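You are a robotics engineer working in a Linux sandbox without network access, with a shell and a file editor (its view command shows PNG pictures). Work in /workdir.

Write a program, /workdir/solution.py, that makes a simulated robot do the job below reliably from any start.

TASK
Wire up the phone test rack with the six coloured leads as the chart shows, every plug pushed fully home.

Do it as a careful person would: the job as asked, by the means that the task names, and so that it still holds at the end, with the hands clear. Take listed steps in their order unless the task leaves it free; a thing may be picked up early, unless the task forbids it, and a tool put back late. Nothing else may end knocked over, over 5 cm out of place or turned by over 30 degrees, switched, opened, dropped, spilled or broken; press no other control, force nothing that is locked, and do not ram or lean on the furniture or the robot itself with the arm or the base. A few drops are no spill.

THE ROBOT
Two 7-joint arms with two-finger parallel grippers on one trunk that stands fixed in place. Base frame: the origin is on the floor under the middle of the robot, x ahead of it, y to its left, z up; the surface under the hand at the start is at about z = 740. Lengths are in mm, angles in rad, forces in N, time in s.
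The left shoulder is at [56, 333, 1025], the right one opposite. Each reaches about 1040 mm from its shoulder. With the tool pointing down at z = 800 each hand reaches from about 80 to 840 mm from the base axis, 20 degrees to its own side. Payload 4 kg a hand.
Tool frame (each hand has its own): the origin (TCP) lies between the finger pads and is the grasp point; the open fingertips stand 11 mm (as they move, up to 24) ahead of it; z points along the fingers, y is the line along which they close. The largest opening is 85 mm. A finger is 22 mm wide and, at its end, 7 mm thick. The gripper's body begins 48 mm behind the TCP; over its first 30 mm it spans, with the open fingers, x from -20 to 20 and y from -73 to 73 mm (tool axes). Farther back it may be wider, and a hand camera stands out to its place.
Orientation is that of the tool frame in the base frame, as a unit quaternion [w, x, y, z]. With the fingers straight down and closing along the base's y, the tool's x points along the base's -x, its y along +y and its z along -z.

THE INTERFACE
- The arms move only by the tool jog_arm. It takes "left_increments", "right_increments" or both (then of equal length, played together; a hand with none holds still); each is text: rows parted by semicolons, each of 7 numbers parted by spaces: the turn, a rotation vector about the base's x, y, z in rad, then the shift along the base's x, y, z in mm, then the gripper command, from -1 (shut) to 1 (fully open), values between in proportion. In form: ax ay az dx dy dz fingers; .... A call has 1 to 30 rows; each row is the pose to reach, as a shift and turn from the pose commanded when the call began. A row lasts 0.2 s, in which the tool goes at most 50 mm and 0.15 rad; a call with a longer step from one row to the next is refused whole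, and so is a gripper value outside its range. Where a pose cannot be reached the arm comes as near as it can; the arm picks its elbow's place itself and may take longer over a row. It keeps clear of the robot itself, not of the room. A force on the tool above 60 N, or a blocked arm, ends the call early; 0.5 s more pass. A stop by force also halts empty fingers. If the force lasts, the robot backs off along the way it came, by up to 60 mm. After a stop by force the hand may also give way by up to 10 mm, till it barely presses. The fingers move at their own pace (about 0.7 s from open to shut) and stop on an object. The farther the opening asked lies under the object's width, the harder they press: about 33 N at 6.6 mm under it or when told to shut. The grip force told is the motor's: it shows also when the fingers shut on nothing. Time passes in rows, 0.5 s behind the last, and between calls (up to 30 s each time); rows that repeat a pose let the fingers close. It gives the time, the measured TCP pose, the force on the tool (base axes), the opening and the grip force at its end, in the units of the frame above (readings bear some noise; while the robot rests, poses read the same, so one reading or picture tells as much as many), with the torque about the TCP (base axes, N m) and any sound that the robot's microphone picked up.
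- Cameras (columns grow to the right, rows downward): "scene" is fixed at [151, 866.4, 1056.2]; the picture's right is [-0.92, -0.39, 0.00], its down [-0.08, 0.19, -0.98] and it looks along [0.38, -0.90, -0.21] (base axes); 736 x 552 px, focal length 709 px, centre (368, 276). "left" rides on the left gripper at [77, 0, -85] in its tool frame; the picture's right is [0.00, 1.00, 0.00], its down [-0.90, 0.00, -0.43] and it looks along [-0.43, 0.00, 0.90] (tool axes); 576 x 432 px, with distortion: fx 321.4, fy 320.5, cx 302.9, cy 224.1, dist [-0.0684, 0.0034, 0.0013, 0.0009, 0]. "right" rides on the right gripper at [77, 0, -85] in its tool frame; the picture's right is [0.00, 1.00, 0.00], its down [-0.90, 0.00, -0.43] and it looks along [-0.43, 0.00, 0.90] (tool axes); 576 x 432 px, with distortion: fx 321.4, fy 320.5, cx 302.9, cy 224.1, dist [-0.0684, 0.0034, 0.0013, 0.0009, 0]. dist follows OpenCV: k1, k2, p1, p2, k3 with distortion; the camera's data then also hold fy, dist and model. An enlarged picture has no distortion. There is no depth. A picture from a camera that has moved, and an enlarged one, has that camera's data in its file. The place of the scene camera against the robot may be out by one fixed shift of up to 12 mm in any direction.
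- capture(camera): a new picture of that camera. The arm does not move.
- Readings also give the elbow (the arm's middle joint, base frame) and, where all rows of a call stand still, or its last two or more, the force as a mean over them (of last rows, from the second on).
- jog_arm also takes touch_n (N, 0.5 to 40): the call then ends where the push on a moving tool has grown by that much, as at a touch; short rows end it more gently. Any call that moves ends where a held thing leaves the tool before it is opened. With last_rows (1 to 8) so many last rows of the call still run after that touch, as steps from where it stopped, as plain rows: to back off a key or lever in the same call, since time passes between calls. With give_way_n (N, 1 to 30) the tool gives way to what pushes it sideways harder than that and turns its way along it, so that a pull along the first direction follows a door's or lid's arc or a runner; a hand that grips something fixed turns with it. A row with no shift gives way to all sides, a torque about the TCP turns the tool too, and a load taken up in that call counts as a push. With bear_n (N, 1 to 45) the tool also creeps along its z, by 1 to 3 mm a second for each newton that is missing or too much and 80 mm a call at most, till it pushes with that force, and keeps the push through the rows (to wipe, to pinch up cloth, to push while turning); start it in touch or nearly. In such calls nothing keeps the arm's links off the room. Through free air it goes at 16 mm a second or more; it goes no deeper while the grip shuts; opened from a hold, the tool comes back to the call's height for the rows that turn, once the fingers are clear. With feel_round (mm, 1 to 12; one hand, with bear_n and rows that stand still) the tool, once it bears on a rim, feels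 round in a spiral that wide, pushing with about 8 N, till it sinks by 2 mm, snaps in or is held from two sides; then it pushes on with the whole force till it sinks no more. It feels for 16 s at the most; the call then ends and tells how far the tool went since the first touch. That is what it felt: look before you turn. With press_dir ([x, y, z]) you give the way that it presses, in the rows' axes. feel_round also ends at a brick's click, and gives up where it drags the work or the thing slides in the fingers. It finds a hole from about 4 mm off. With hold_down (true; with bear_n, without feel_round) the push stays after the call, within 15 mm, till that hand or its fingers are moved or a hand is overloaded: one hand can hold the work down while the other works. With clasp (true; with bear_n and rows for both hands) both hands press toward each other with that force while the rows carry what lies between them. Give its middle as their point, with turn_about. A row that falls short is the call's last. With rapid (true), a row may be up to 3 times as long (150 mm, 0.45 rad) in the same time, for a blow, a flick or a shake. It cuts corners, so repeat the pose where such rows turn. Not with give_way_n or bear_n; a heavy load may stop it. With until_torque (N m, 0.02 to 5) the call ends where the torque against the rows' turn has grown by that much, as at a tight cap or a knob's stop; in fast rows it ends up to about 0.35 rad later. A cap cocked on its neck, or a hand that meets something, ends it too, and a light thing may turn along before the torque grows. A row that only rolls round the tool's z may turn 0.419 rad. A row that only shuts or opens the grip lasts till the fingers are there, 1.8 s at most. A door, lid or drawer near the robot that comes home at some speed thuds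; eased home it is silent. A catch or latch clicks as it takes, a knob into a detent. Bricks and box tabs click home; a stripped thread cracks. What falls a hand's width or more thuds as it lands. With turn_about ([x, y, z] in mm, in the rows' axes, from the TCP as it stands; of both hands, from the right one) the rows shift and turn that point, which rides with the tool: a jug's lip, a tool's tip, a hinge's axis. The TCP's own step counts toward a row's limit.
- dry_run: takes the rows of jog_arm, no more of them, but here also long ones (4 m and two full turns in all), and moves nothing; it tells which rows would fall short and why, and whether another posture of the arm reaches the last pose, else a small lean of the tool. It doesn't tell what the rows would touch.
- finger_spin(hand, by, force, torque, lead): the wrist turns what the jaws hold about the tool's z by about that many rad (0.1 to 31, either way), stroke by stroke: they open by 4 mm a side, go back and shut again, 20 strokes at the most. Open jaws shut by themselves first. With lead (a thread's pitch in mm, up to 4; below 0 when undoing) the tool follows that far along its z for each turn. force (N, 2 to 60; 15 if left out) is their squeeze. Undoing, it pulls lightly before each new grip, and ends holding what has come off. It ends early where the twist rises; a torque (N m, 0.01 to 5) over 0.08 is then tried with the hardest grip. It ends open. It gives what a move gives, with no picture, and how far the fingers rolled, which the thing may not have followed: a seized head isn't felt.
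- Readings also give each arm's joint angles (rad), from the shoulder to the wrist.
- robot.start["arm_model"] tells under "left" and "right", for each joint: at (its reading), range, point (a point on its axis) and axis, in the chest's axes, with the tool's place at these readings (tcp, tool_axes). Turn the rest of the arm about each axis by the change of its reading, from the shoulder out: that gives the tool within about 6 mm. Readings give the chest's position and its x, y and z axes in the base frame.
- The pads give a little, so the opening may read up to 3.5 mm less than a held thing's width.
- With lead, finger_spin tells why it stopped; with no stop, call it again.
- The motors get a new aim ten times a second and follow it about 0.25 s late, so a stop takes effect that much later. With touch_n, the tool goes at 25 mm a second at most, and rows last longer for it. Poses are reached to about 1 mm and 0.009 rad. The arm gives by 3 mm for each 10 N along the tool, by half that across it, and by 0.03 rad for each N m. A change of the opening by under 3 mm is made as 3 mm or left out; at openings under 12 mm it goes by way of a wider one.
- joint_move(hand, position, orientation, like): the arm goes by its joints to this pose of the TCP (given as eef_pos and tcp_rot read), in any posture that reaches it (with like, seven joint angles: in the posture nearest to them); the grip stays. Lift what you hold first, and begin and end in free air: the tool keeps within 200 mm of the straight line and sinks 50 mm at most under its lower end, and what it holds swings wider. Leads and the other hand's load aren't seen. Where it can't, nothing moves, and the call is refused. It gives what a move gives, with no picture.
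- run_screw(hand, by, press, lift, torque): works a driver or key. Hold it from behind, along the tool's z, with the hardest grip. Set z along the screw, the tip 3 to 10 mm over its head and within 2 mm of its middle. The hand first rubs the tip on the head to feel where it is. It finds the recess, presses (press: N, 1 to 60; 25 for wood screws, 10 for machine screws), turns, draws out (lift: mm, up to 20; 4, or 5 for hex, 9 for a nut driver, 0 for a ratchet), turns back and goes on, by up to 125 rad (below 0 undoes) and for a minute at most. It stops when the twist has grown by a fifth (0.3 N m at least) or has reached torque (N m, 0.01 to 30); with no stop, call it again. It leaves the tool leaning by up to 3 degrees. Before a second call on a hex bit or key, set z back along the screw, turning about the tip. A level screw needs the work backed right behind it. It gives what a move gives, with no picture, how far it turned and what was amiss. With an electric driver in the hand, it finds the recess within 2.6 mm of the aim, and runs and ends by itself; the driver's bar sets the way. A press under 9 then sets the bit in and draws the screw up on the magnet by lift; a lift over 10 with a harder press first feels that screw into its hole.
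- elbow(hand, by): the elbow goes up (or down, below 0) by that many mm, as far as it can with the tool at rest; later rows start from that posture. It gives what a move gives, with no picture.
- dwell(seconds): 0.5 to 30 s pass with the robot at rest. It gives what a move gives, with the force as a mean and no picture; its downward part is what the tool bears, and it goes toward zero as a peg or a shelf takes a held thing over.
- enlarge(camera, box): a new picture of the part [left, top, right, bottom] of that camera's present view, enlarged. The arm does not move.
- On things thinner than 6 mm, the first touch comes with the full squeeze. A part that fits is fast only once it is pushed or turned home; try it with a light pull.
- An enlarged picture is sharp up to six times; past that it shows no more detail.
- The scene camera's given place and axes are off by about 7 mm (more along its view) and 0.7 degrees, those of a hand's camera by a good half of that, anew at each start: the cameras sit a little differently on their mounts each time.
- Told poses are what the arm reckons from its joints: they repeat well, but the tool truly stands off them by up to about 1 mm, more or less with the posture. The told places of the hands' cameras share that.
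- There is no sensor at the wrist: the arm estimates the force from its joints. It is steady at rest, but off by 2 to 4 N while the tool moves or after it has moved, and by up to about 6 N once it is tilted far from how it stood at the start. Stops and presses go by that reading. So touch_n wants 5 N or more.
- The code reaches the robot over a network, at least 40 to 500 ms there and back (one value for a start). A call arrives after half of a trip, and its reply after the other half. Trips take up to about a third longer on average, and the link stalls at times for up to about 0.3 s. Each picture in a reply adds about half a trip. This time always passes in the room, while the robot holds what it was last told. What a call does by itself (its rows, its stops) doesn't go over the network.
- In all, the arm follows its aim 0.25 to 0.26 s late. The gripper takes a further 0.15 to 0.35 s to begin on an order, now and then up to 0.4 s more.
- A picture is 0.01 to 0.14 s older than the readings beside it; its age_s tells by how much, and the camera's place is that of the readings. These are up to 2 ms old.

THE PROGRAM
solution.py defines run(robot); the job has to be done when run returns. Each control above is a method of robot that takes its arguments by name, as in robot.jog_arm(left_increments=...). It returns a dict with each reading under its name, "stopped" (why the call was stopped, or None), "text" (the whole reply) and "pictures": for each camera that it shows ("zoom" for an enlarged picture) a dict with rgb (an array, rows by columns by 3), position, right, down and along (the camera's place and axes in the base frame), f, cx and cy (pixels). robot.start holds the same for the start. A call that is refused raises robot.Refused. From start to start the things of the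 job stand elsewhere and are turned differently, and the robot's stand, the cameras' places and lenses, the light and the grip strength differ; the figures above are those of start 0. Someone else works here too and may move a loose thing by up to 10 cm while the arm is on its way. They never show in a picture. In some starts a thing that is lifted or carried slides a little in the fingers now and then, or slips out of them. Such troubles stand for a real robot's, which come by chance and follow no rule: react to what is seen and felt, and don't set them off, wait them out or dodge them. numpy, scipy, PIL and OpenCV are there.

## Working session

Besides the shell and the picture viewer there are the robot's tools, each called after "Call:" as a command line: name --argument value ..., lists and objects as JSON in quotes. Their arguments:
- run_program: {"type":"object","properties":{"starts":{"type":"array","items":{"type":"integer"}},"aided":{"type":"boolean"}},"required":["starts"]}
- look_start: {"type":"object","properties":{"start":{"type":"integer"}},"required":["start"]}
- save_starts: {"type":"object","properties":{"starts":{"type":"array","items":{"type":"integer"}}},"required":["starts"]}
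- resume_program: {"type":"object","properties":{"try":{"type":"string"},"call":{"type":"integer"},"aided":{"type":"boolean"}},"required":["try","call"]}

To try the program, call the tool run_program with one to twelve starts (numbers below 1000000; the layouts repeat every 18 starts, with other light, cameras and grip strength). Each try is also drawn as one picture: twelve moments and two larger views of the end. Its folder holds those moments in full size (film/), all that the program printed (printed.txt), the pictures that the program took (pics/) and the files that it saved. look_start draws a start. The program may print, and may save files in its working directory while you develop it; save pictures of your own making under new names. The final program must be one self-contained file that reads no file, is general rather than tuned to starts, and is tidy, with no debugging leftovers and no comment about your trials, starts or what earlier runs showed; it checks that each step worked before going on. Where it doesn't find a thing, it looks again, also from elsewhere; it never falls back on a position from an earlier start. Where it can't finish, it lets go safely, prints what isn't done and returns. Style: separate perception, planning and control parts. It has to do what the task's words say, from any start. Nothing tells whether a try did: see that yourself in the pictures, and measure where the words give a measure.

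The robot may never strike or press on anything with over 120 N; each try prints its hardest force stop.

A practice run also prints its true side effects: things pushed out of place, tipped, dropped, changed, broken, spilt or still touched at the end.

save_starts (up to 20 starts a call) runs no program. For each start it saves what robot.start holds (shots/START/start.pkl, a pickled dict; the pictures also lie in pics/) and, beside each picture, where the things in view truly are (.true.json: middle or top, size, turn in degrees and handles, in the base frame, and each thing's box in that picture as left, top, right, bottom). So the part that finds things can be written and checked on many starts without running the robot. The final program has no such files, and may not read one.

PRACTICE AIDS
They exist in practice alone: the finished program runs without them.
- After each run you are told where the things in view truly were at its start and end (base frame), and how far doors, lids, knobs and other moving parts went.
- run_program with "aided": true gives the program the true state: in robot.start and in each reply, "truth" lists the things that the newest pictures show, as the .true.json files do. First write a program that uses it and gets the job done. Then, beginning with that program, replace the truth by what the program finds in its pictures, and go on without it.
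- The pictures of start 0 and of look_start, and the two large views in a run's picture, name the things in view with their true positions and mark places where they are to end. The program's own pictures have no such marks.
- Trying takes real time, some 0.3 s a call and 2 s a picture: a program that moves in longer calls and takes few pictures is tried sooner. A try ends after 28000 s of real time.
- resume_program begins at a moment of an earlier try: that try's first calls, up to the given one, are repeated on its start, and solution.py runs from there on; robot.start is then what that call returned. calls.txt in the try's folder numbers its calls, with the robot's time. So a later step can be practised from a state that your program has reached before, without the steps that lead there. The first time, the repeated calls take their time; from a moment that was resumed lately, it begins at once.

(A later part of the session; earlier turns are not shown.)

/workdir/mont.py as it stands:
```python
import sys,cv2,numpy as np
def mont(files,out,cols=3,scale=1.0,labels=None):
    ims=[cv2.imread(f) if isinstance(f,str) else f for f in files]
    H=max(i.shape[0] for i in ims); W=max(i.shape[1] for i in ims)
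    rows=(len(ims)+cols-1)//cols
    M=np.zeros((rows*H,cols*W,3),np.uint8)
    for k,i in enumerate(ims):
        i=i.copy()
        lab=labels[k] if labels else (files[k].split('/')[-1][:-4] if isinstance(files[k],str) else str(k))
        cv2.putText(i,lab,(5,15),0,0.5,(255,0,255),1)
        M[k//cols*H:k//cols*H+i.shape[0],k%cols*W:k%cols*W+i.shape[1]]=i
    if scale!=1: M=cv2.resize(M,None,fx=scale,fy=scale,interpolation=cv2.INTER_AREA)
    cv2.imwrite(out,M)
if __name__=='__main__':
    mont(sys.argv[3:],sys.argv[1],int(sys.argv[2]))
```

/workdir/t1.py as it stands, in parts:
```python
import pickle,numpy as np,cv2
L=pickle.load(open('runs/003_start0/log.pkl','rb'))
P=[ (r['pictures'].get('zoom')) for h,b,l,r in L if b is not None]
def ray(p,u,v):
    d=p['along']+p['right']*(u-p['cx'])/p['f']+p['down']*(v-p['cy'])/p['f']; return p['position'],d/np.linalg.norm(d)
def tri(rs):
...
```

```bash
cd /workdir; head -22 runs/005_start0/printed.txt | cut -c1-190 | grep -v "^chest\|^right"; python3 mont.py v/a.png 4 $(ls runs/005_start0/pics/*.png | grep -v 000_ | tail -12); python3 -c "
import cv2
a=cv2.imread('v/a.png');cv2.imwrite('v/a.png',cv2.resize(a,None,fx=.66,fy=.66,interpolation=cv2.INTER_AREA))"; ls runs/005_start0/pics/*.png
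```

```text
[ 450  450 1050] left 1.6 [450.2, 450.3, 1050.4] [0.0, -0.001, 1.0, -0.002] F [-1.1, -0.2, -0.6] M [0.03, -0.31, 0.08] w 85.1 0.1 None [] 
[ 525 -130  800] right 4.6 [525.2, -130.5, 799.8] [0.0, -0.001, 1.0, -0.001] F [0.3, -0.5, -1.7] M [0.14, -0.01, 0.15] w 15.8 0.1 None [] 
[ 525 -130  770] right 6.0 [524.7, -129.5, 770.7] [0.0, -0.001, 1.0, -0.001] F [0.7, -0.4, -2.3] M [0.19, 0.37, -0.02] w 15.8 0.1 None [] 
[ 525 -130  755] right 8.1 [525.0, -129.4, 764.4] [0.0, -0.001, 1.0, -0.001] F [0.4, -0.3, -1.0] M [0.14, 0.09, 0.09] w 15.8 0.0 stopped in row 8 (right hand): the force on the tool changed 
 about the tool's z of: [6.283, -1.222]
stopped in row 8 (right hand): the force on the tool changed by as much as was asked; the commanded pose now lies on the row's line, as far along as the tool got
[ 525 -130  800] right 9.7 [525.0, -130.8, 799.9] [0.001, 0.003, 1.0, 0.002] F [0.9, -0.5, -1.5] M [0.06, 0.11, 0.11] w 30.0 0.2 None [] 
[ 525 -130  770] right 11.1 [525.1, -129.8, 770.0] [-0.003, -0.002, 1.0, 0.001] F [-0.6, 0.1, 0.0] M [0.04, -0.07, 0.23] w 30.0 0.1 None [] 
[ 525 -130  755] right 14.2 [524.6, -129.6, 763.6] [-0.002, -0.001, 1.0, 0.0] F [0.1, 0.1, -1.1] M [0.1, 0.19, -0.06] w 30.0 0.5 stopped in row 12 (right hand): the force on the tool changed
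about the tool's z of: [6.283, -1.222]
stopped in row 12 (right hand): the force on the tool changed by as much as was asked; the commanded pose now lies on the row's line, as far along as the tool got
[500 -60 830] right 15.6 [500.4, -60.4, 830.1] [0.135, 0.001, 0.991, 0.002] F [0.3, -0.5, -1.8] M [0.02, 0.02, 0.03] w 30.0 0.1 None [] 
[485.5 -38.4 796.4] right 16.9 [485.2, -38.3, 796.0] [0.127, -0.026, 0.992, 0.003] F [0.7, -2.0, -1.8] M [0.28, 0.13, 0.08] w 30.0 0.1 None [] 
[485.5 -38.4 766.4] right 18.3 [485.4, -38.3, 766.5] [0.13, -0.026, 0.991, 0.0] F [0.8, -1.7, -1.8] M [0.27, 0.11, -0.04] w 30.0 0.0 None [] 
[485.5 -38.4 766.4] right 19.5 [485.5, -38.4, 766.5] [0.129, -0.026, 0.991, 0.004] F [0.8, -1.1, -1.1] M [0.25, 0.15, 0.0] w 30.0 0.0 None [] 
grip right 21.2 [485.5, -38.4, 766.6] [0.129, -0.026, 0.991, 0.004] F [0.9, -1.3, -1.1] M [0.25, 0.16, -0.02] w 15.8 32.7 None [] 
[485.5 -38.4 808.4] right 22.7 [485.8, -38.6, 808.6] [0.128, -0.026, 0.991, 0.004] F [0.2, -0.4, -2.3] M [0.05, -0.01, -0.01] w 15.8 33.0 None [] 
[537.1 -68.1 807.5] right 24.4 [537.0, -68.3, 807.2] [0.132, 0.001, 0.991, 0.0] F [1.8, -0.4, 0.0] M [0.1, 0.39, 0.03] w 15.8 33.0 None [] 
runs/005_start0/pics/000_left.png
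runs/005_start0/pics/000_right.png
runs/005_start0/pics/000_scene.png
runs/005_start0/pics/013_right.png
runs/005_start0/pics/016_zoom.png
runs/005_start0/pics/018_zoom.png
runs/005_start0/pics/021_zoom.png
runs/005_start0/pics/022_right.png
runs/005_start0/pics/025_zoom.png
runs/005_start0/pics/026_scene.png
runs/005_start0/pics/027_zoom.png
runs/005_start0/pics/029_zoom.png
runs/005_start0/pics/030_zoom.png
runs/005_start0/pics/033_zoom.png
runs/005_start0/pics/034_zoom.png
runs/005_start0/pics/038_right.png
runs/005_start0/pics/039_zoom.png
runs/005_start0/pics/041_zoom.png
```

View /workdir/v/a.png

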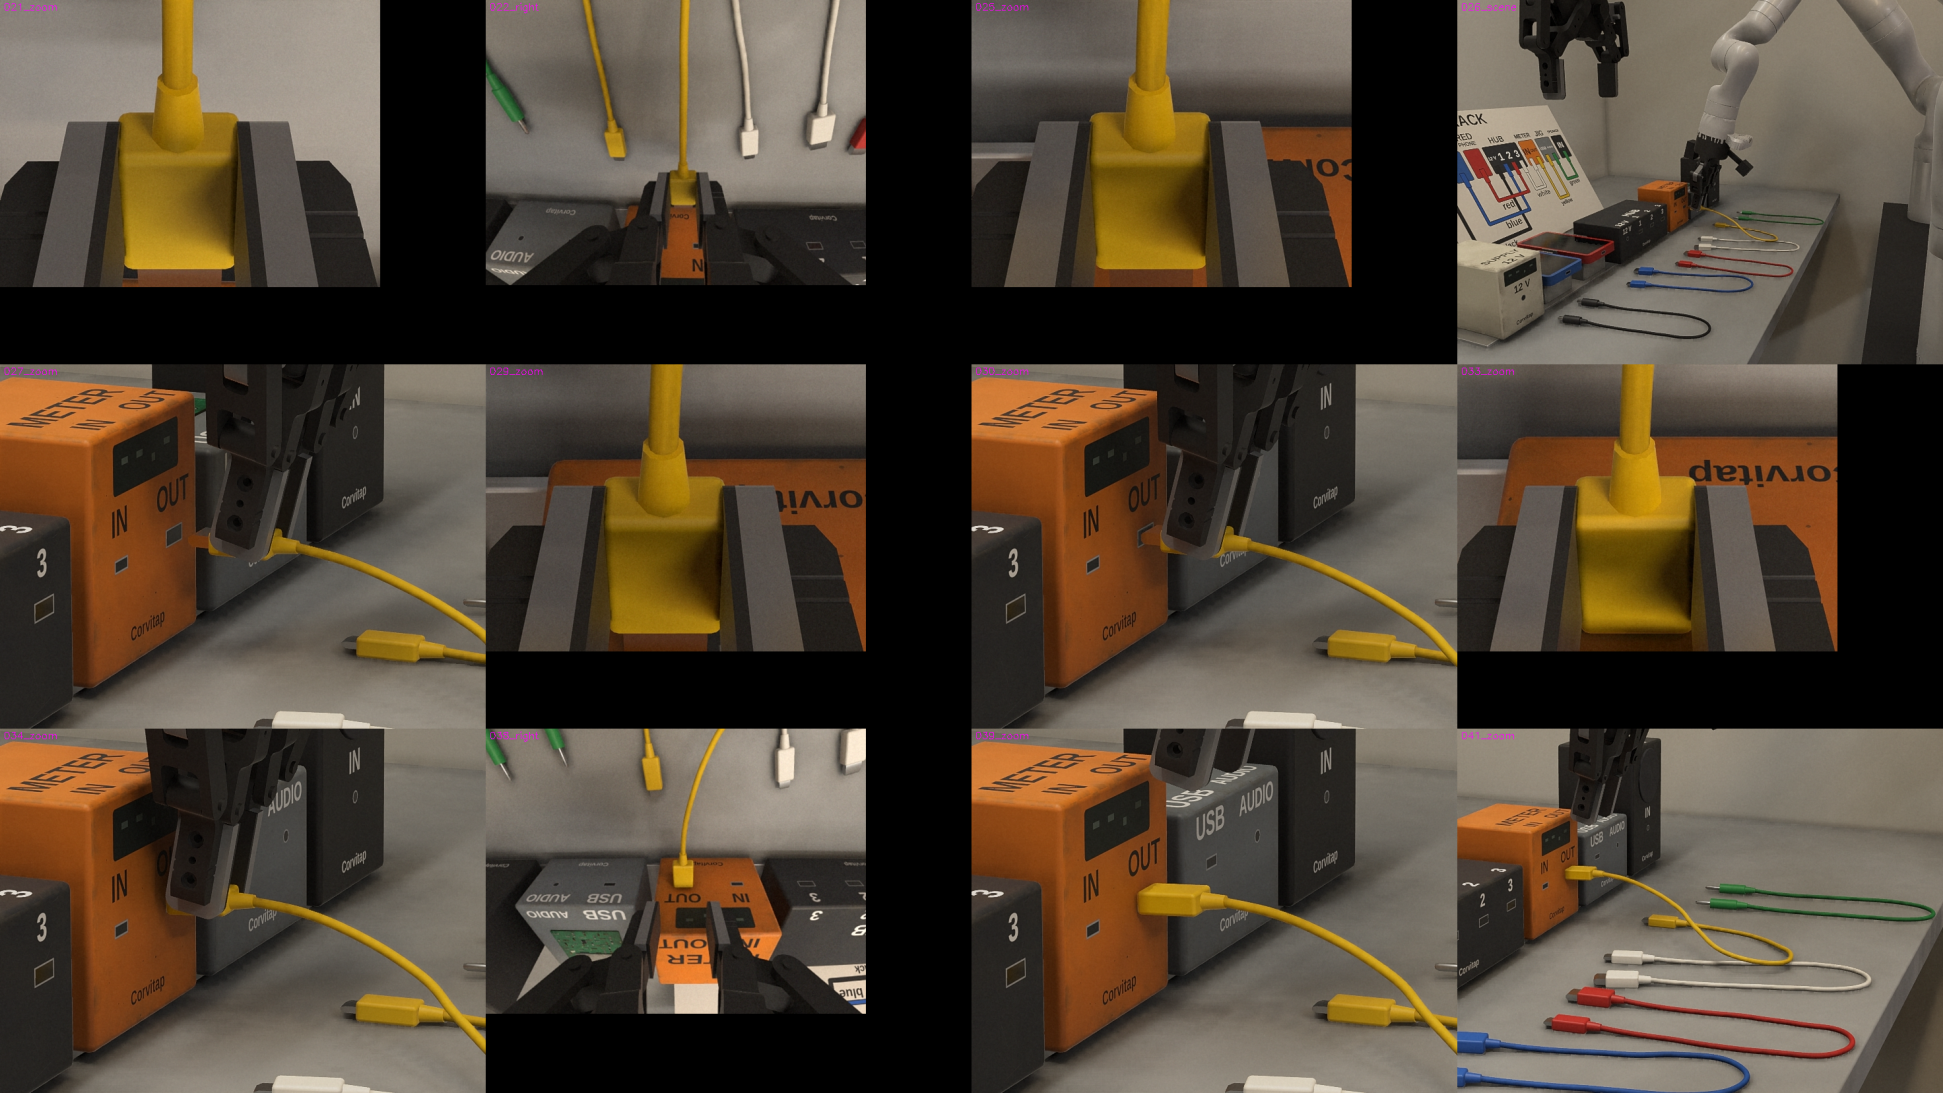

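```bash
cd /workdir; cat > t2.py <<'EOF'
import pickle,numpy as np,cv2
def proj(p,X):
    d=X-p['position']; z=d@p['along']; x=d@p['right']/z; y=d@p['down']/z
    if 'dist' in p:
        k1,k2,p1,p2,k3=p['dist']; r=x*x+y*y; s=1+k1*r+k2*r*r
        x,y=x*s+2*p1*x*y+p2*(r+2*x*x), y*s+p1*(r+2*y*y)+2*p2*x*y
    return np.stack([p['f']*x+p['cx'],p.get('fy',p['f'])*y+p['cy']],-1)
def rect(p,X):
    uv=proj(p,X).astype(np.float32); return cv2.remap(p['rgb'][...,::-1],uv[...,0],uv[...,1],cv2.INTER_LINEAR)
if __name__=='__main__':
    L=pickle.load(open('runs/003_start0/log.pkl','rb'))
    P=[(r['pictures'][h]) for h,b,l,r in L if b is None]
    ys=np.arange(500,-320,-.4); zs=np.arange(880,735,-.4)
    Y,Z=np.meshgrid(ys,zs); X=np.stack([0*Y+574,Y,Z],-1)
    out=[]
    for grp in [(0,2,4,5),(1,3,6)]:
        o=np.zeros(Y.shape+(3,),np.uint8); best=np.full(Y.shape,1e9)
        for k in grp:
            d=np.abs(Y-P[k]['position'][1]); m=d<best; o[m]=rect(P[k],X)[m]; best[m]=d[m]
        out.append(o)
    for o in out:
        for y in range(-300,500,20):
            u=int((500-y)/.4); cv2.line(o,(u,o.shape[0]-8),(u,o.shape[0]),(255,0,255)); cv2.putText(o,str(y),(u-12,o.shape[0]-10),0,.35,(255,0,255))
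        for z in range(740,880,20):
            v=int((880-z)/.4); o[v,::6]=(255,0,255); cv2.putText(o,str(z),(0,v),0,.35,(255,0,255))
    S=pickle.load(open('shots/0/start.pkl','rb'))['pictures']
    for zz in (796,):
        xs=np.arange(800,500,-.8); ys=np.arange(500,-320,-.4)
        Y,Xx=np.meshgrid(ys,xs); X=np.stack([Xx,Y,0*Y+zz],-1)
        o=np.where((Y>130)[...,None],rect(S['left'],X),rect(S['right'],X))
        for x in range(520,800,20):
            v=int((800-x)/.8); o[v,::6]=(255,0,255); cv2.putText(o,str(x),(0,v),0,.35,(255,0,255))
        out.append(o)
    cv2.imwrite('v/a.png',np.vstack(out))
EOF
python3 t2.py
```

```text
(no output)
```

View /workdir/v/a.png

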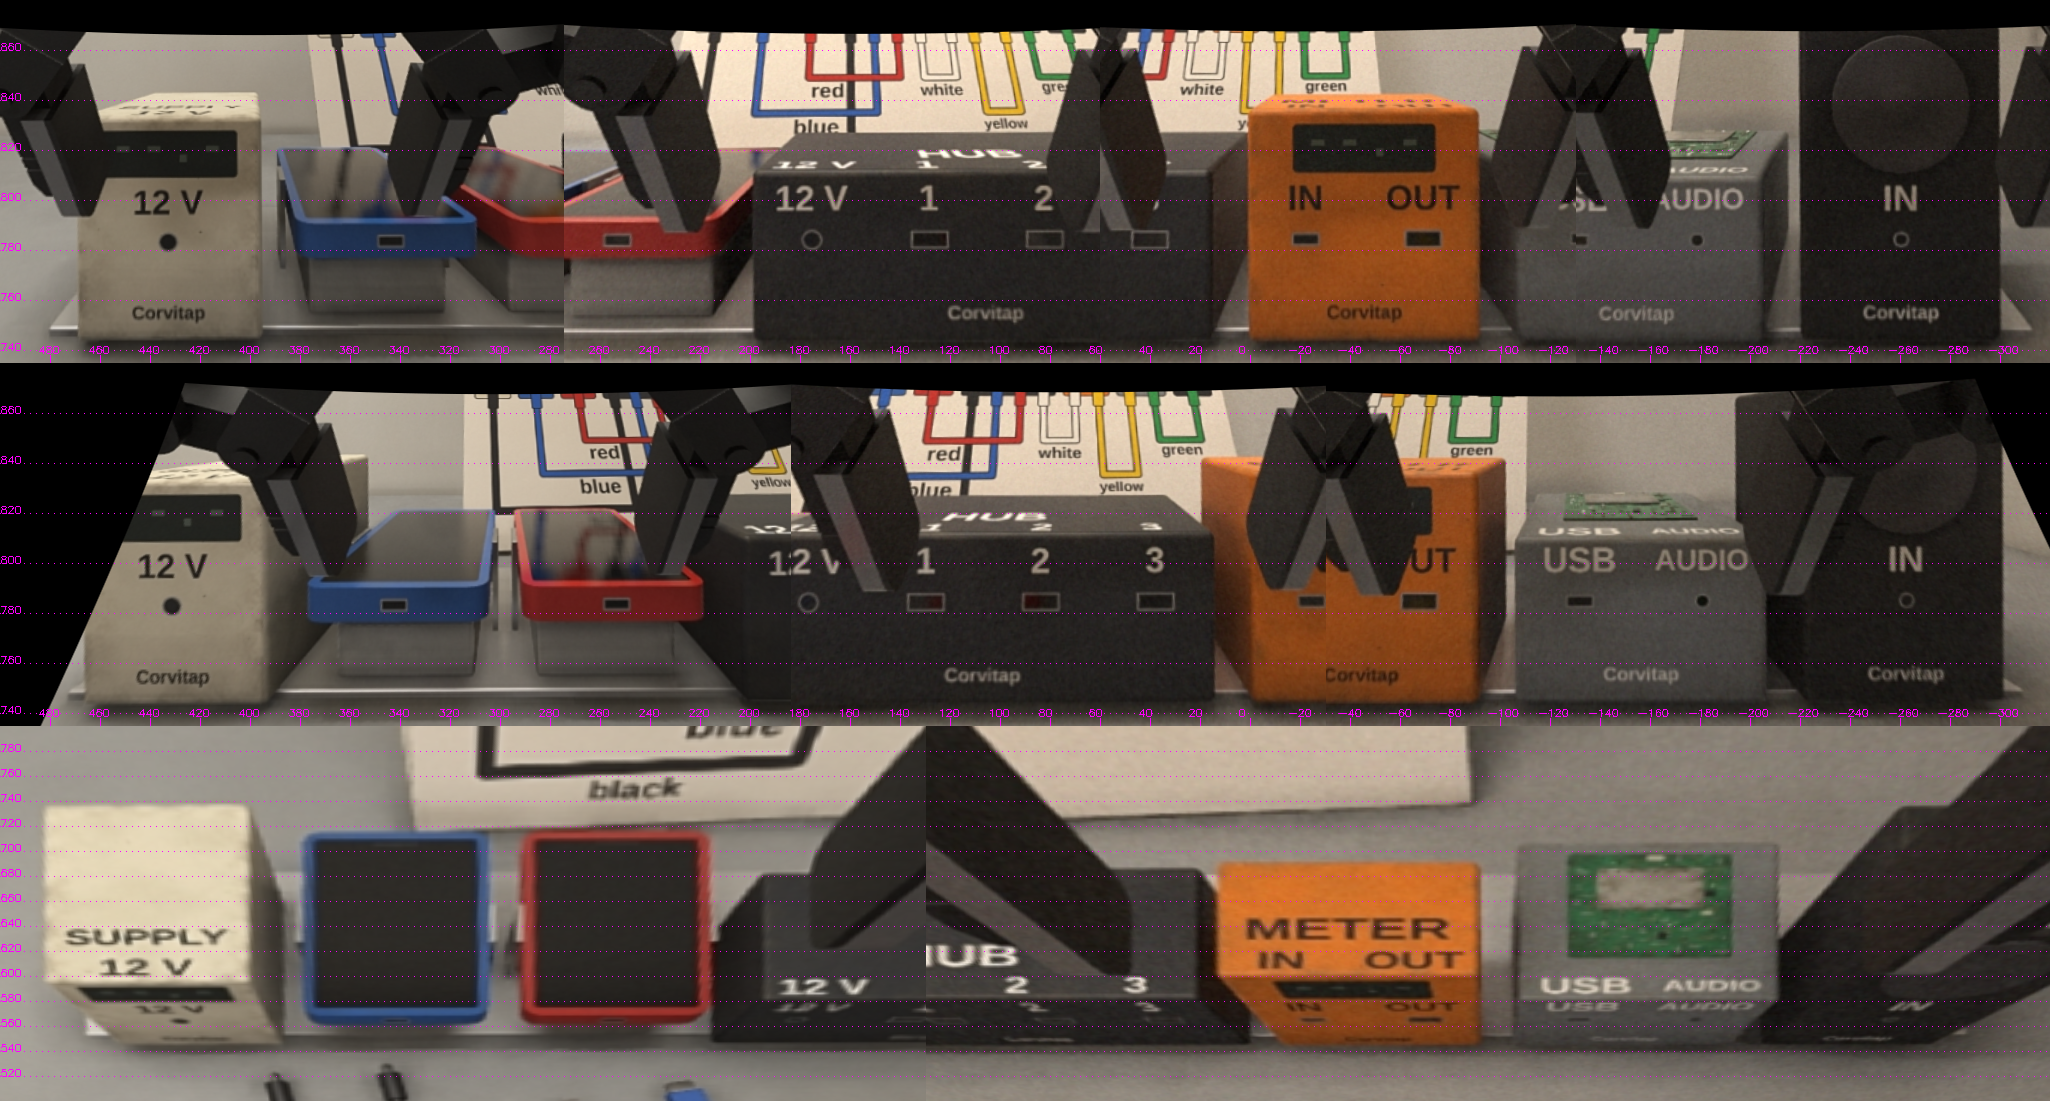

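```bash
cd /workdir; cat > t3.py <<'EOF'
import pickle,json,numpy as np,cv2,collections
from t2 import proj
D=collections.defaultdict(list); tb=[]
for i in range(18):
    S=pickle.load(open(f'shots/{i}/start.pkl','rb'))['pictures']
    for c in ('left','right'):
        p=S[c]; im=p['rgb'].astype(float)
        for t in json.load(open(f'shots/{i}/pics/000_{c}.true.json'))['things']:
            if 'plug' not in t['name']: continue
            X=np.array(t['centre'])+[0,0,3]; u,v=proj(p,X)
            if not(30<u<546 and 30<v<270): continue
            u,v=int(u),int(v)
            bg=np.median(im[v-25:v+25,u-25:u+25].reshape(-1,3),0)
            w=im[v-4:v+5,u-4:u+5].reshape(-1,3); d=np.linalg.norm(w-bg,axis=1); col=np.median(w[np.argsort(-d)[:30]],0)
            D[t['name'].split()[0]].append(np.r_[col/bg]); tb.append(bg)
np.set_printoptions(precision=2,suppress=True)
for k,v in D.items():
    v=np.array(v); print(k,len(v),np.percentile(v,[0,5,50,95,100],axis=0).T.tolist().__repr__()[:0],[np.percentile(v[:,j],[0,5,50,95,100]) for j in range(3)])
tb=np.array(tb); print(np.percentile(tb,[0,5,50,95,100],axis=0), np.percentile(tb[:,0]/tb[:,2],[0,50,100]))
from mont import mont
mont([f'shots/{i}/pics/000_{c}.png' for i in (1,5,8,10,14,16) for c in ('right','left')],'v/a.png',4,0.8,[f'{i}{c}' for i in (1,5,8,10,14,16) for c in 'rl'])
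EOF
python3 t3.py
```

```text
black 33  [array([0.22, 0.24, 0.3 , 0.43, 0.46]), array([0.21, 0.23, 0.29, 0.43, 0.45]), array([0.21, 0.23, 0.29, 0.42, 0.45])]
blue 47  [array([0.18, 0.21, 0.5 , 0.62, 0.71]), array([0.31, 0.33, 0.74, 0.86, 0.94]), array([0.53, 0.62, 1.23, 1.34, 1.37])]
red 69  [array([0.52, 0.6 , 1.28, 1.35, 1.5 ]), array([0.15, 0.23, 0.45, 0.59, 0.62]), array([0.14, 0.21, 0.43, 0.56, 0.6 ])]
white 68  [array([0.85, 1.31, 1.57, 1.65, 1.8 ]), array([0.84, 1.34, 1.56, 1.65, 1.78]), array([0.84, 1.33, 1.51, 1.63, 1.73])]
yellow 45  [array([1.07, 1.12, 1.55, 1.61, 1.75]), array([0.89, 1.03, 1.28, 1.34, 1.51]), array([0.21, 0.25, 0.48, 0.66, 0.83])]
[[ 96.    92.    84.  ]
 [114.05 110.   104.15]
 [142.   138.   134.  ]
 [190.95 185.   185.42]
 [237.   220.   208.  ]] [0.87 1.06 1.27]
```

View /workdir/v/a.png

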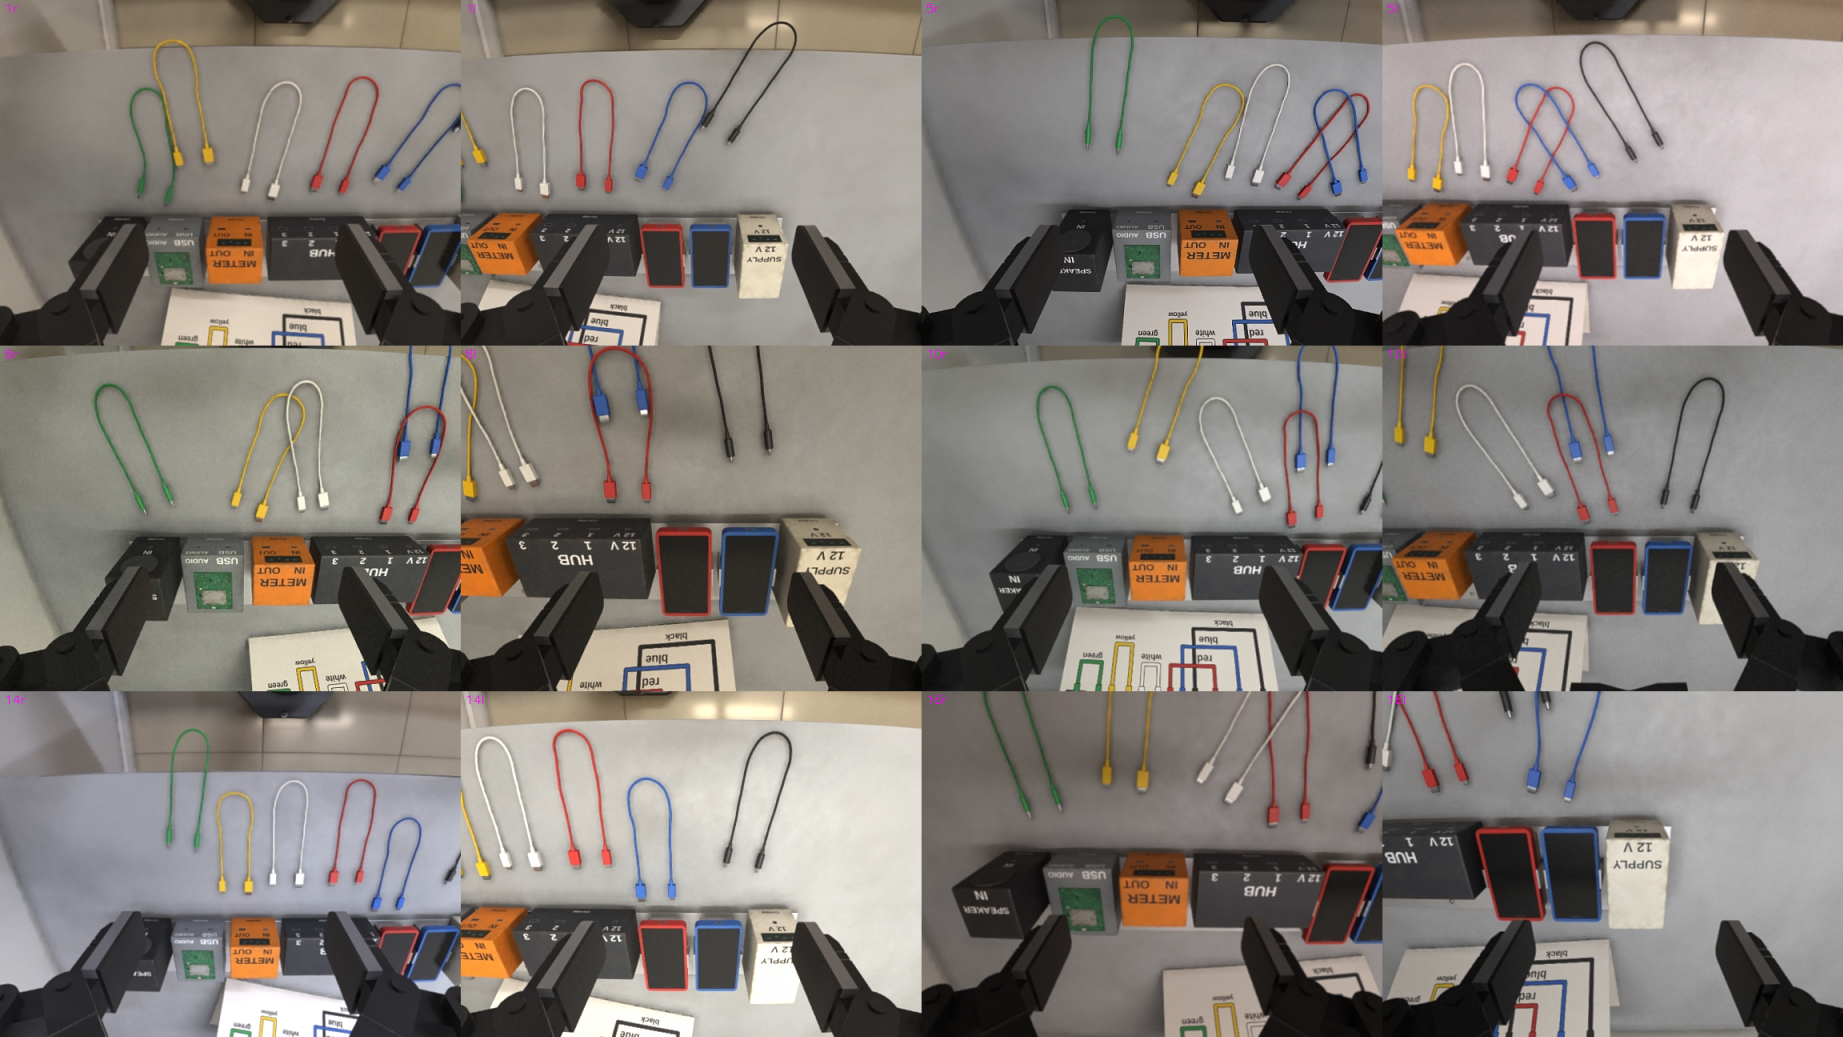

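```bash
mkdir -p /workdir/src; cd /workdir; cat > src/a_geometry.py <<'EOF'
"""Wires up the phone test rack: six leads, twelve plugs, each pushed home until it snaps.

Parts: the model of the job, perception, planning, control, and the job itself (run).
Lengths are in mm, angles in rad, forces in N.
"""
from dataclasses import dataclass, field

import cv2
import numpy as np
from scipy.optimize import least_squares
from scipy.spatial.transform import Rotation

# ======================================================================================
# Model: geometry helpers, the rack, the plugs, the chart and the gripper
# ======================================================================================

UP = np.array([0.0, 0.0, 1.0])


def unit(v):
    return v / np.linalg.norm(v, axis=-1, keepdims=True)


def rot(vector):
    return Rotation.from_rotvec(vector).as_matrix()


def rotvec(matrix):
    return Rotation.from_matrix(matrix).as_rotvec()


def heading(yaw, pitch=0.0, roll=0.0):
    """Axes (forward, left, up) of a thing that points along yaw, with its nose raised by pitch."""
    return rot([0, 0, yaw]) @ rot([0, -pitch, 0]) @ rot([roll, 0, 0])


def wrap(angle):
    return (angle + np.pi) % (2 * np.pi) - np.pi


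@dataclass
class Pose:
    p: np.ndarray
    R: np.ndarray

    def __call__(self, points):
        return np.asarray(points, float) @ self.R.T + self.p

    def __matmul__(self, other):
        return Pose(self(other.p), self.R @ other.R)

    def inverse(self):
        return Pose(-self.R.T @ self.p, self.R.T)

    def shifted(self, shift):
        return Pose(self.p + shift, self.R)

    def nudged(self, change):
        """This pose shifted by change[:3] and turned by change[3:], both in its own axes."""
        return self @ Pose(np.asarray(change[:3], float), rot(change[3:]))

    @property
    def yaw(self):
        return np.arctan2(self.R[1, 0], self.R[0, 0])

    @property
    def pitch(self):
        return np.arcsin(np.clip(self.R[2, 0], -1, 1))

EOF
cat > src/b_model.py <<'EOF'

# Rack frame: the origin lies in the devices' common front plane, at the height of the sockets;
# x goes into the devices, y to the left, z up.
BENCH_Z = 740.0
SOCKET_HEIGHT = 46.0
DEVICES = {  # left edge, right edge, depth, top
    "supply": (382, 309, 122, 49), "blue phone": (293, 220, 143, 8), "red phone": (203, 130, 143, 8),
    "hub": (111, -72, 90, 27), "meter": (-86, -178, 78, 51), "jig": (-193, -292, 120, 24),
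    "speaker": (-307, -386, 80, 90),
}
SOCKETS = {  # place along the rack, kind of plug
    "supply": (345.5, "barrel"), "blue phone": (256.5, "slim"), "red phone": (167.0, "slim"),
    "hub 12 V": (89.0, "barrel"), "hub 1": (43.3, "wide"), "hub 2": (-2.5, "wide"), "hub 3": (-48.3, "wide"),
    "meter in": (-108.5, "slim"), "meter out": (-154.5, "wide"), "jig USB": (-217.5, "slim"),
    "jig audio": (-266.0, "jack"), "speaker": (-346.5, "jack"),
}
CHART = {
    "black": ("supply", "hub 12 V"), "blue": ("blue phone", "hub 1"), "red": ("red phone", "hub 2"),
    "white": ("hub 3", "meter in"), "yellow": ("meter out", "jig USB"), "green": ("jig audio", "speaker"),
}


@dataclass(frozen=True)
class Kind:
    """A kind of plug. Plug frame: origin on the axis at the body's front, x towards the metal nose."""
    width: float
    height: float
    round: bool
    nose: tuple      # length, width and height of the metal part
    mouth: tuple     # inner width and height of its socket's rim


KINDS = {
    "wide": Kind(16.0, 9.0, False, (9.0, 12.0, 4.5), (13.2, 5.7)),
    "slim": Kind(12.0, 8.0, False, (7.0, 8.4, 3.0), (9.5, 4.0)),
    "barrel": Kind(11.0, 11.0, True, (9.0, 5.5, 5.5), (6.7, 6.7)),
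    "jack": Kind(9.0, 9.0, True, (13.0, 3.5, 3.5), (4.7, 4.7)),
}
RIM_WIDTH = 0.6

EOF
cat > src/c_views.py <<'EOF'

# ======================================================================================
# Perception: pictures
# ======================================================================================

class View:
    """A picture and the camera that took it. mount corrects the camera's told place."""

    def __init__(self, picture, mount=np.zeros(6)):
        self.picture = picture
        self.rgb = np.asarray(picture["rgb"], np.float32)
        axes = np.column_stack([picture["right"], picture["down"], picture["along"]])
        self.told = Pose(np.array(picture["position"], float), Rotation.from_matrix(axes).as_matrix())
        self.pose = self.told.nudged(mount)
        self.focal = np.array([picture["f"], picture.get("fy", picture["f"])])
        self.centre = np.array([picture["cx"], picture["cy"]]) - 0.5
        self.dist = picture.get("dist")

    def project(self, points, camera=None):
        camera = camera or self.pose
        local = (points - camera.p) @ camera.R
        xy = local[..., :2] / np.maximum(local[..., 2:], 1.0)
        if self.dist is not None:
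            k1, k2, p1, p2, _ = self.dist
            x, y = xy[..., 0], xy[..., 1]
            r = np.minimum(x * x + y * y, 3.0)
            radial = 1 + k1 * r + k2 * r * r
            xy = np.stack([x * radial + 2 * p1 * x * y + p2 * (r + 2 * x * x),
                           y * radial + p1 * (r + 2 * y * y) + 2 * p2 * x * y], -1)
        return xy * self.focal + self.centre

    def inside(self, uv, margin=0.0):
        height, width = self.rgb.shape[:2]
        return ((uv[..., 0] >= margin) & (uv[..., 0] <= width - 1 - margin)
                & (uv[..., 1] >= margin) & (uv[..., 1] <= height - 1 - margin))

    def sample(self, uv, image=None):
        """Picture values at a two-dimensional array of pixel places."""
        uv = uv.astype(np.float32)
        return cv2.remap(self.rgb if image is None else image, uv[..., 0], uv[..., 1], cv2.INTER_LINEAR,
                         borderMode=cv2.BORDER_REPLICATE)

    def warp(self, points, image=None):
        """Picture values at a grid of points in space, and where the grid is in view."""
        uv = self.project(points)
        return self.sample(uv, image), self.inside(uv, 1.0)


def ramp(values, low, high):
    return np.clip((values - low) / (high - low), 0, 1)


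def bench_grey(rgb):
    """The colour in which the grey bench shows in a picture that it fills for a good part."""
    pixels = rgb.reshape(-1, 3)[::7]
    plain = pixels[np.ptp(pixels, axis=1) < 0.3 * pixels.max(axis=1)]
    level = plain.mean(axis=1)
    lit = plain[level > 0.6 * np.percentile(level, 85)]
    return np.median(lit, axis=0)


HUES = {"red": (0, 14), "orange": (26, 10), "yellow": (47, 12), "green": (130, 35), "blue": (220, 25)}


def hue_strength(relative, colour):
    """How strongly (0 to 1) each pixel has the colour; relative is the picture over the bench's grey."""
    hue, saturation, value = cv2.split(cv2.cvtColor(relative.astype(np.float32), cv2.COLOR_RGB2HSV))
    middle, reach = HUES[colour]
    off = np.abs((hue - middle + 180) % 360 - 180)
    return ramp(off, 1.4 * reach, 0.8 * reach) * ramp(saturation, 0.15, 0.42) * ramp(value, 0.12, 0.25)

EOF
cat > src/d_rack.py <<'EOF'

# ======================================================================================
# Perception: the rack
# ======================================================================================

def rack_marks():
    """Patches by which the rack is known from afar: (colour, height, outlines with their weights)."""
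    def top(name, grow):
        left, right, depth, _ = DEVICES[name]
        return np.array([(-grow, left + grow), (depth + grow, left + grow),
                         (depth + grow, right - grow), (-grow, right - grow)], float)

    marks = [("orange", DEVICES["meter"][3], [(top("meter", 14), -1.0), (top("meter", 0), 1.0)])]
    for colour in ("blue", "red"):
        name = colour + " phone"
        marks.append((colour, DEVICES[name][3], [(top(name, 12), -0.7), (top(name, 1), 2.0), (top(name, -7), -0.7),
                                                 (top(name, -20), 0.0)]))
    return marks


def find_rack(views):
    """The rack's rough pose from the orange meter and the two phone cases, or None."""
    cell = 2.0
    xs, ys = np.arange(300, 1000, cell), np.arange(-700, 700, cell)
    grid = np.stack(np.meshgrid(xs, ys, indexing="ij"), -1)
    layers = []
    for colour, height, outlines in rack_marks():
        points = np.dstack([grid, np.full(grid.shape[:2], BENCH_Z + SOCKET_HEIGHT + height)])
        layer = np.zeros(grid.shape[:2], np.float32)
        for view in views:
            strength, seen = view.warp(points, hue_strength(view.rgb / bench_grey(view.rgb), colour))
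            layer = np.maximum(layer, strength * seen)
        layers.append((layer, outlines))
    best, reach = (0.0, None), 200
    for yaw in np.radians(np.arange(-20, 20.1, 1.0)):
        scores = []
        for layer, outlines in layers:
            kernel = np.zeros((2 * reach + 1, 2 * reach + 1), np.float32)
            for outline, weight in outlines:
                corners = (outline @ heading(yaw)[:2, :2].T / cell + reach)[:, ::-1]
                cv2.fillConvexPoly(kernel, np.round(corners * 16).astype(np.int32), weight, shift=4)
            scores.append(cv2.filter2D(layer, -1, kernel / kernel[kernel > 0].sum(), borderType=cv2.BORDER_CONSTANT))
        total = np.sum(scores, axis=0) * (np.min(scores, axis=0) > 0.08)
        i, j = np.unravel_index(total.argmax(), total.shape)
        if total[i, j] > best[0]:
            best = (total[i, j], Pose(np.array([xs[i], ys[j], BENCH_Z + SOCKET_HEIGHT]), heading(yaw)))
    return best[1] if best[0] > 0.8 else None

EOF
cat > build.py <<'EOF'
import glob,sys
src=''.join(open(f).read() for f in sorted(glob.glob('/workdir/src/*.py')))
open('/workdir/lib.py','w').write(src)
if len(sys.argv)>1: src+='\n\n'+open(sys.argv[1]).read()
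open('/workdir/solution.py','w').write(src)
EOF
python3 build.py; cat > t4.py <<'EOF'
from lib import *
import pickle,time
rows=[]
for i in range(18):
    S=pickle.load(open(f'shots/{i}/start.pkl','rb')); P=S['pictures']
    V=[View(P[c]) for c in ('left','right')]
    t=time.time(); r=find_rack(V)
    from scipy.spatial.transform import Rotation as Ro
    s=''
    for h,v in zip(('left','right'),V):
        q=S[h+'_tcp_rot']; T=Pose(np.array(S[h+'_eef_pos']),Ro.from_quat([*q[1:],q[0]]).as_matrix()); m=T.inverse()@v.told
        s+=f' {m.p.round(1)} {rotvec(m.R).round(3)} f{v.focal[0]}'
    print(i,r.p,round(np.degrees(r.yaw),1),round(time.time()-t,1),s)
    Y,Z=np.meshgrid(np.arange(400,-400,-.45),np.arange(14,-20,-.45))
    X=r(np.stack([0*Y,Y,Z],-1)); a=V[0].warp(X)[0]; b=V[1].warp(X)[0]
    o=np.ascontiguousarray(np.where((Y>-20)[...,None],a,b)[...,::-1].astype(np.uint8))
    for n,(y,k) in SOCKETS.items(): cv2.circle(o,(int((400-y)/.45),int(14/.45)),1,(255,0,255),-1)
    rows.append(o)
cv2.imwrite('v/a.png',np.vstack(rows))
EOF
python3 t4.py
```

```text
0 [572.  86. 786.] 0.0 4.6  [ 77.4   0.1 -84.7] [-0.348 -0.349  1.542] f321.4 [ 77.6   0.1 -84.5] [-0.349 -0.349  1.541] f321.4
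1 [622. -60. 786.] -1.0 3.0  [ 76.6  -1.  -84.9] [-0.349 -0.344  1.543] f321.4 [ 77.1  -0.7 -84.6] [-0.35  -0.347  1.543] f321.4
2 [474. -12. 786.] -1.0 3.5  [ 76.8  -0.9 -84.6] [-0.349 -0.348  1.541] f321.4 [ 77.   -0.8 -84.5] [-0.35  -0.347  1.541] f321.4
3 [470. -62. 786.] -2.0 3.4  [ 76.2  -0.5 -84.8] [-0.348 -0.349  1.542] f321.4 [ 77.4  -0.7 -83.8] [-0.35  -0.348  1.543] f321.4
4 [566. -64. 786.] -1.0 3.5  [ 77.7  -0.  -84.5] [-0.348 -0.348  1.544] f321.4 [ 77.9   0.6 -84.5] [-0.348 -0.349  1.543] f321.4
5 [ 628. -110.  786.] 0.0 3.8  [ 76.1   0.2 -84.7] [-0.35  -0.349  1.542] f321.4 [ 75.6  -0.4 -84.6] [-0.349 -0.348  1.542] f321.4
6 [576. -10. 786.] -1.0 3.4  [ 75.8  -0.3 -84.3] [-0.349 -0.351  1.544] f321.4 [ 76.   -0.2 -84.6] [-0.349 -0.35   1.544] f321.4
7 [580.  36. 786.] 1.0 3.1  [ 76.   -0.2 -84.6] [-0.348 -0.348  1.543] f321.4 [ 76.4  -0.1 -84.3] [-0.347 -0.349  1.543] f321.4
8 [580.  32. 786.] 1.0 3.9  [ 77.1   0.8 -84.5] [-0.347 -0.35   1.541] f321.4 [ 77.    0.6 -84.4] [-0.348 -0.349  1.543] f321.4
9 [628. -64. 786.] 1.0 3.4  [ 75.8   0.3 -84.8] [-0.348 -0.349  1.543] f321.4 [ 76.1  -0.2 -84.4] [-0.35  -0.348  1.543] f321.4
10 [570. -66. 786.] 1.0 3.0  [ 76.2  -0.7 -84.3] [-0.35  -0.349  1.542] f321.4 [ 76.6  -0.8 -84.2] [-0.349 -0.349  1.544] f321.4
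11 [576. -12. 786.] 1.0 3.2  [ 75.8   0.6 -84.5] [-0.35  -0.35   1.543] f321.4 [ 76.    0.  -84.5] [-0.349 -0.35   1.543] f321.4
12 [566. -64. 786.] 1.0 3.6  [ 78.3   0.8 -84. ] [-0.348 -0.348  1.542] f321.4 [ 77.1   0.7 -84.2] [-0.348 -0.349  1.543] f321.4
13 [ 620. -108.  786.] 1.0 3.5  [ 76.2   0.5 -84.5] [-0.349 -0.345  1.543] f321.4 [ 76.5   0.6 -84.5] [-0.348 -0.345  1.542] f321.4
14 [686. -20. 786.] 1.0 4.6  [ 75.8  -0.4 -84.7] [-0.349 -0.348  1.542] f321.4 [ 76.3  -0.5 -84.2] [-0.349 -0.349  1.541] f321.4
15 [576. -60. 786.] 1.0 3.3  [ 76.3  -0.6 -84.7] [-0.351 -0.351  1.543] f321.4 [ 76.3  -0.7 -84.1] [-0.35  -0.352  1.542] f321.4
16 [528.  36. 786.] -1.0 4.5  [ 76.4  -1.  -84.6] [-0.348 -0.349  1.543] f321.4 [ 76.6  -1.1 -84.4] [-0.348 -0.349  1.543] f321.4
17 [618.  38. 786.] -1.0 4.4  [ 75.8  -0.4 -84.4] [-0.348 -0.348  1.545] f321.4 [ 75.9  -0.4 -84.5] [-0.348 -0.348  1.544] f321.4
```

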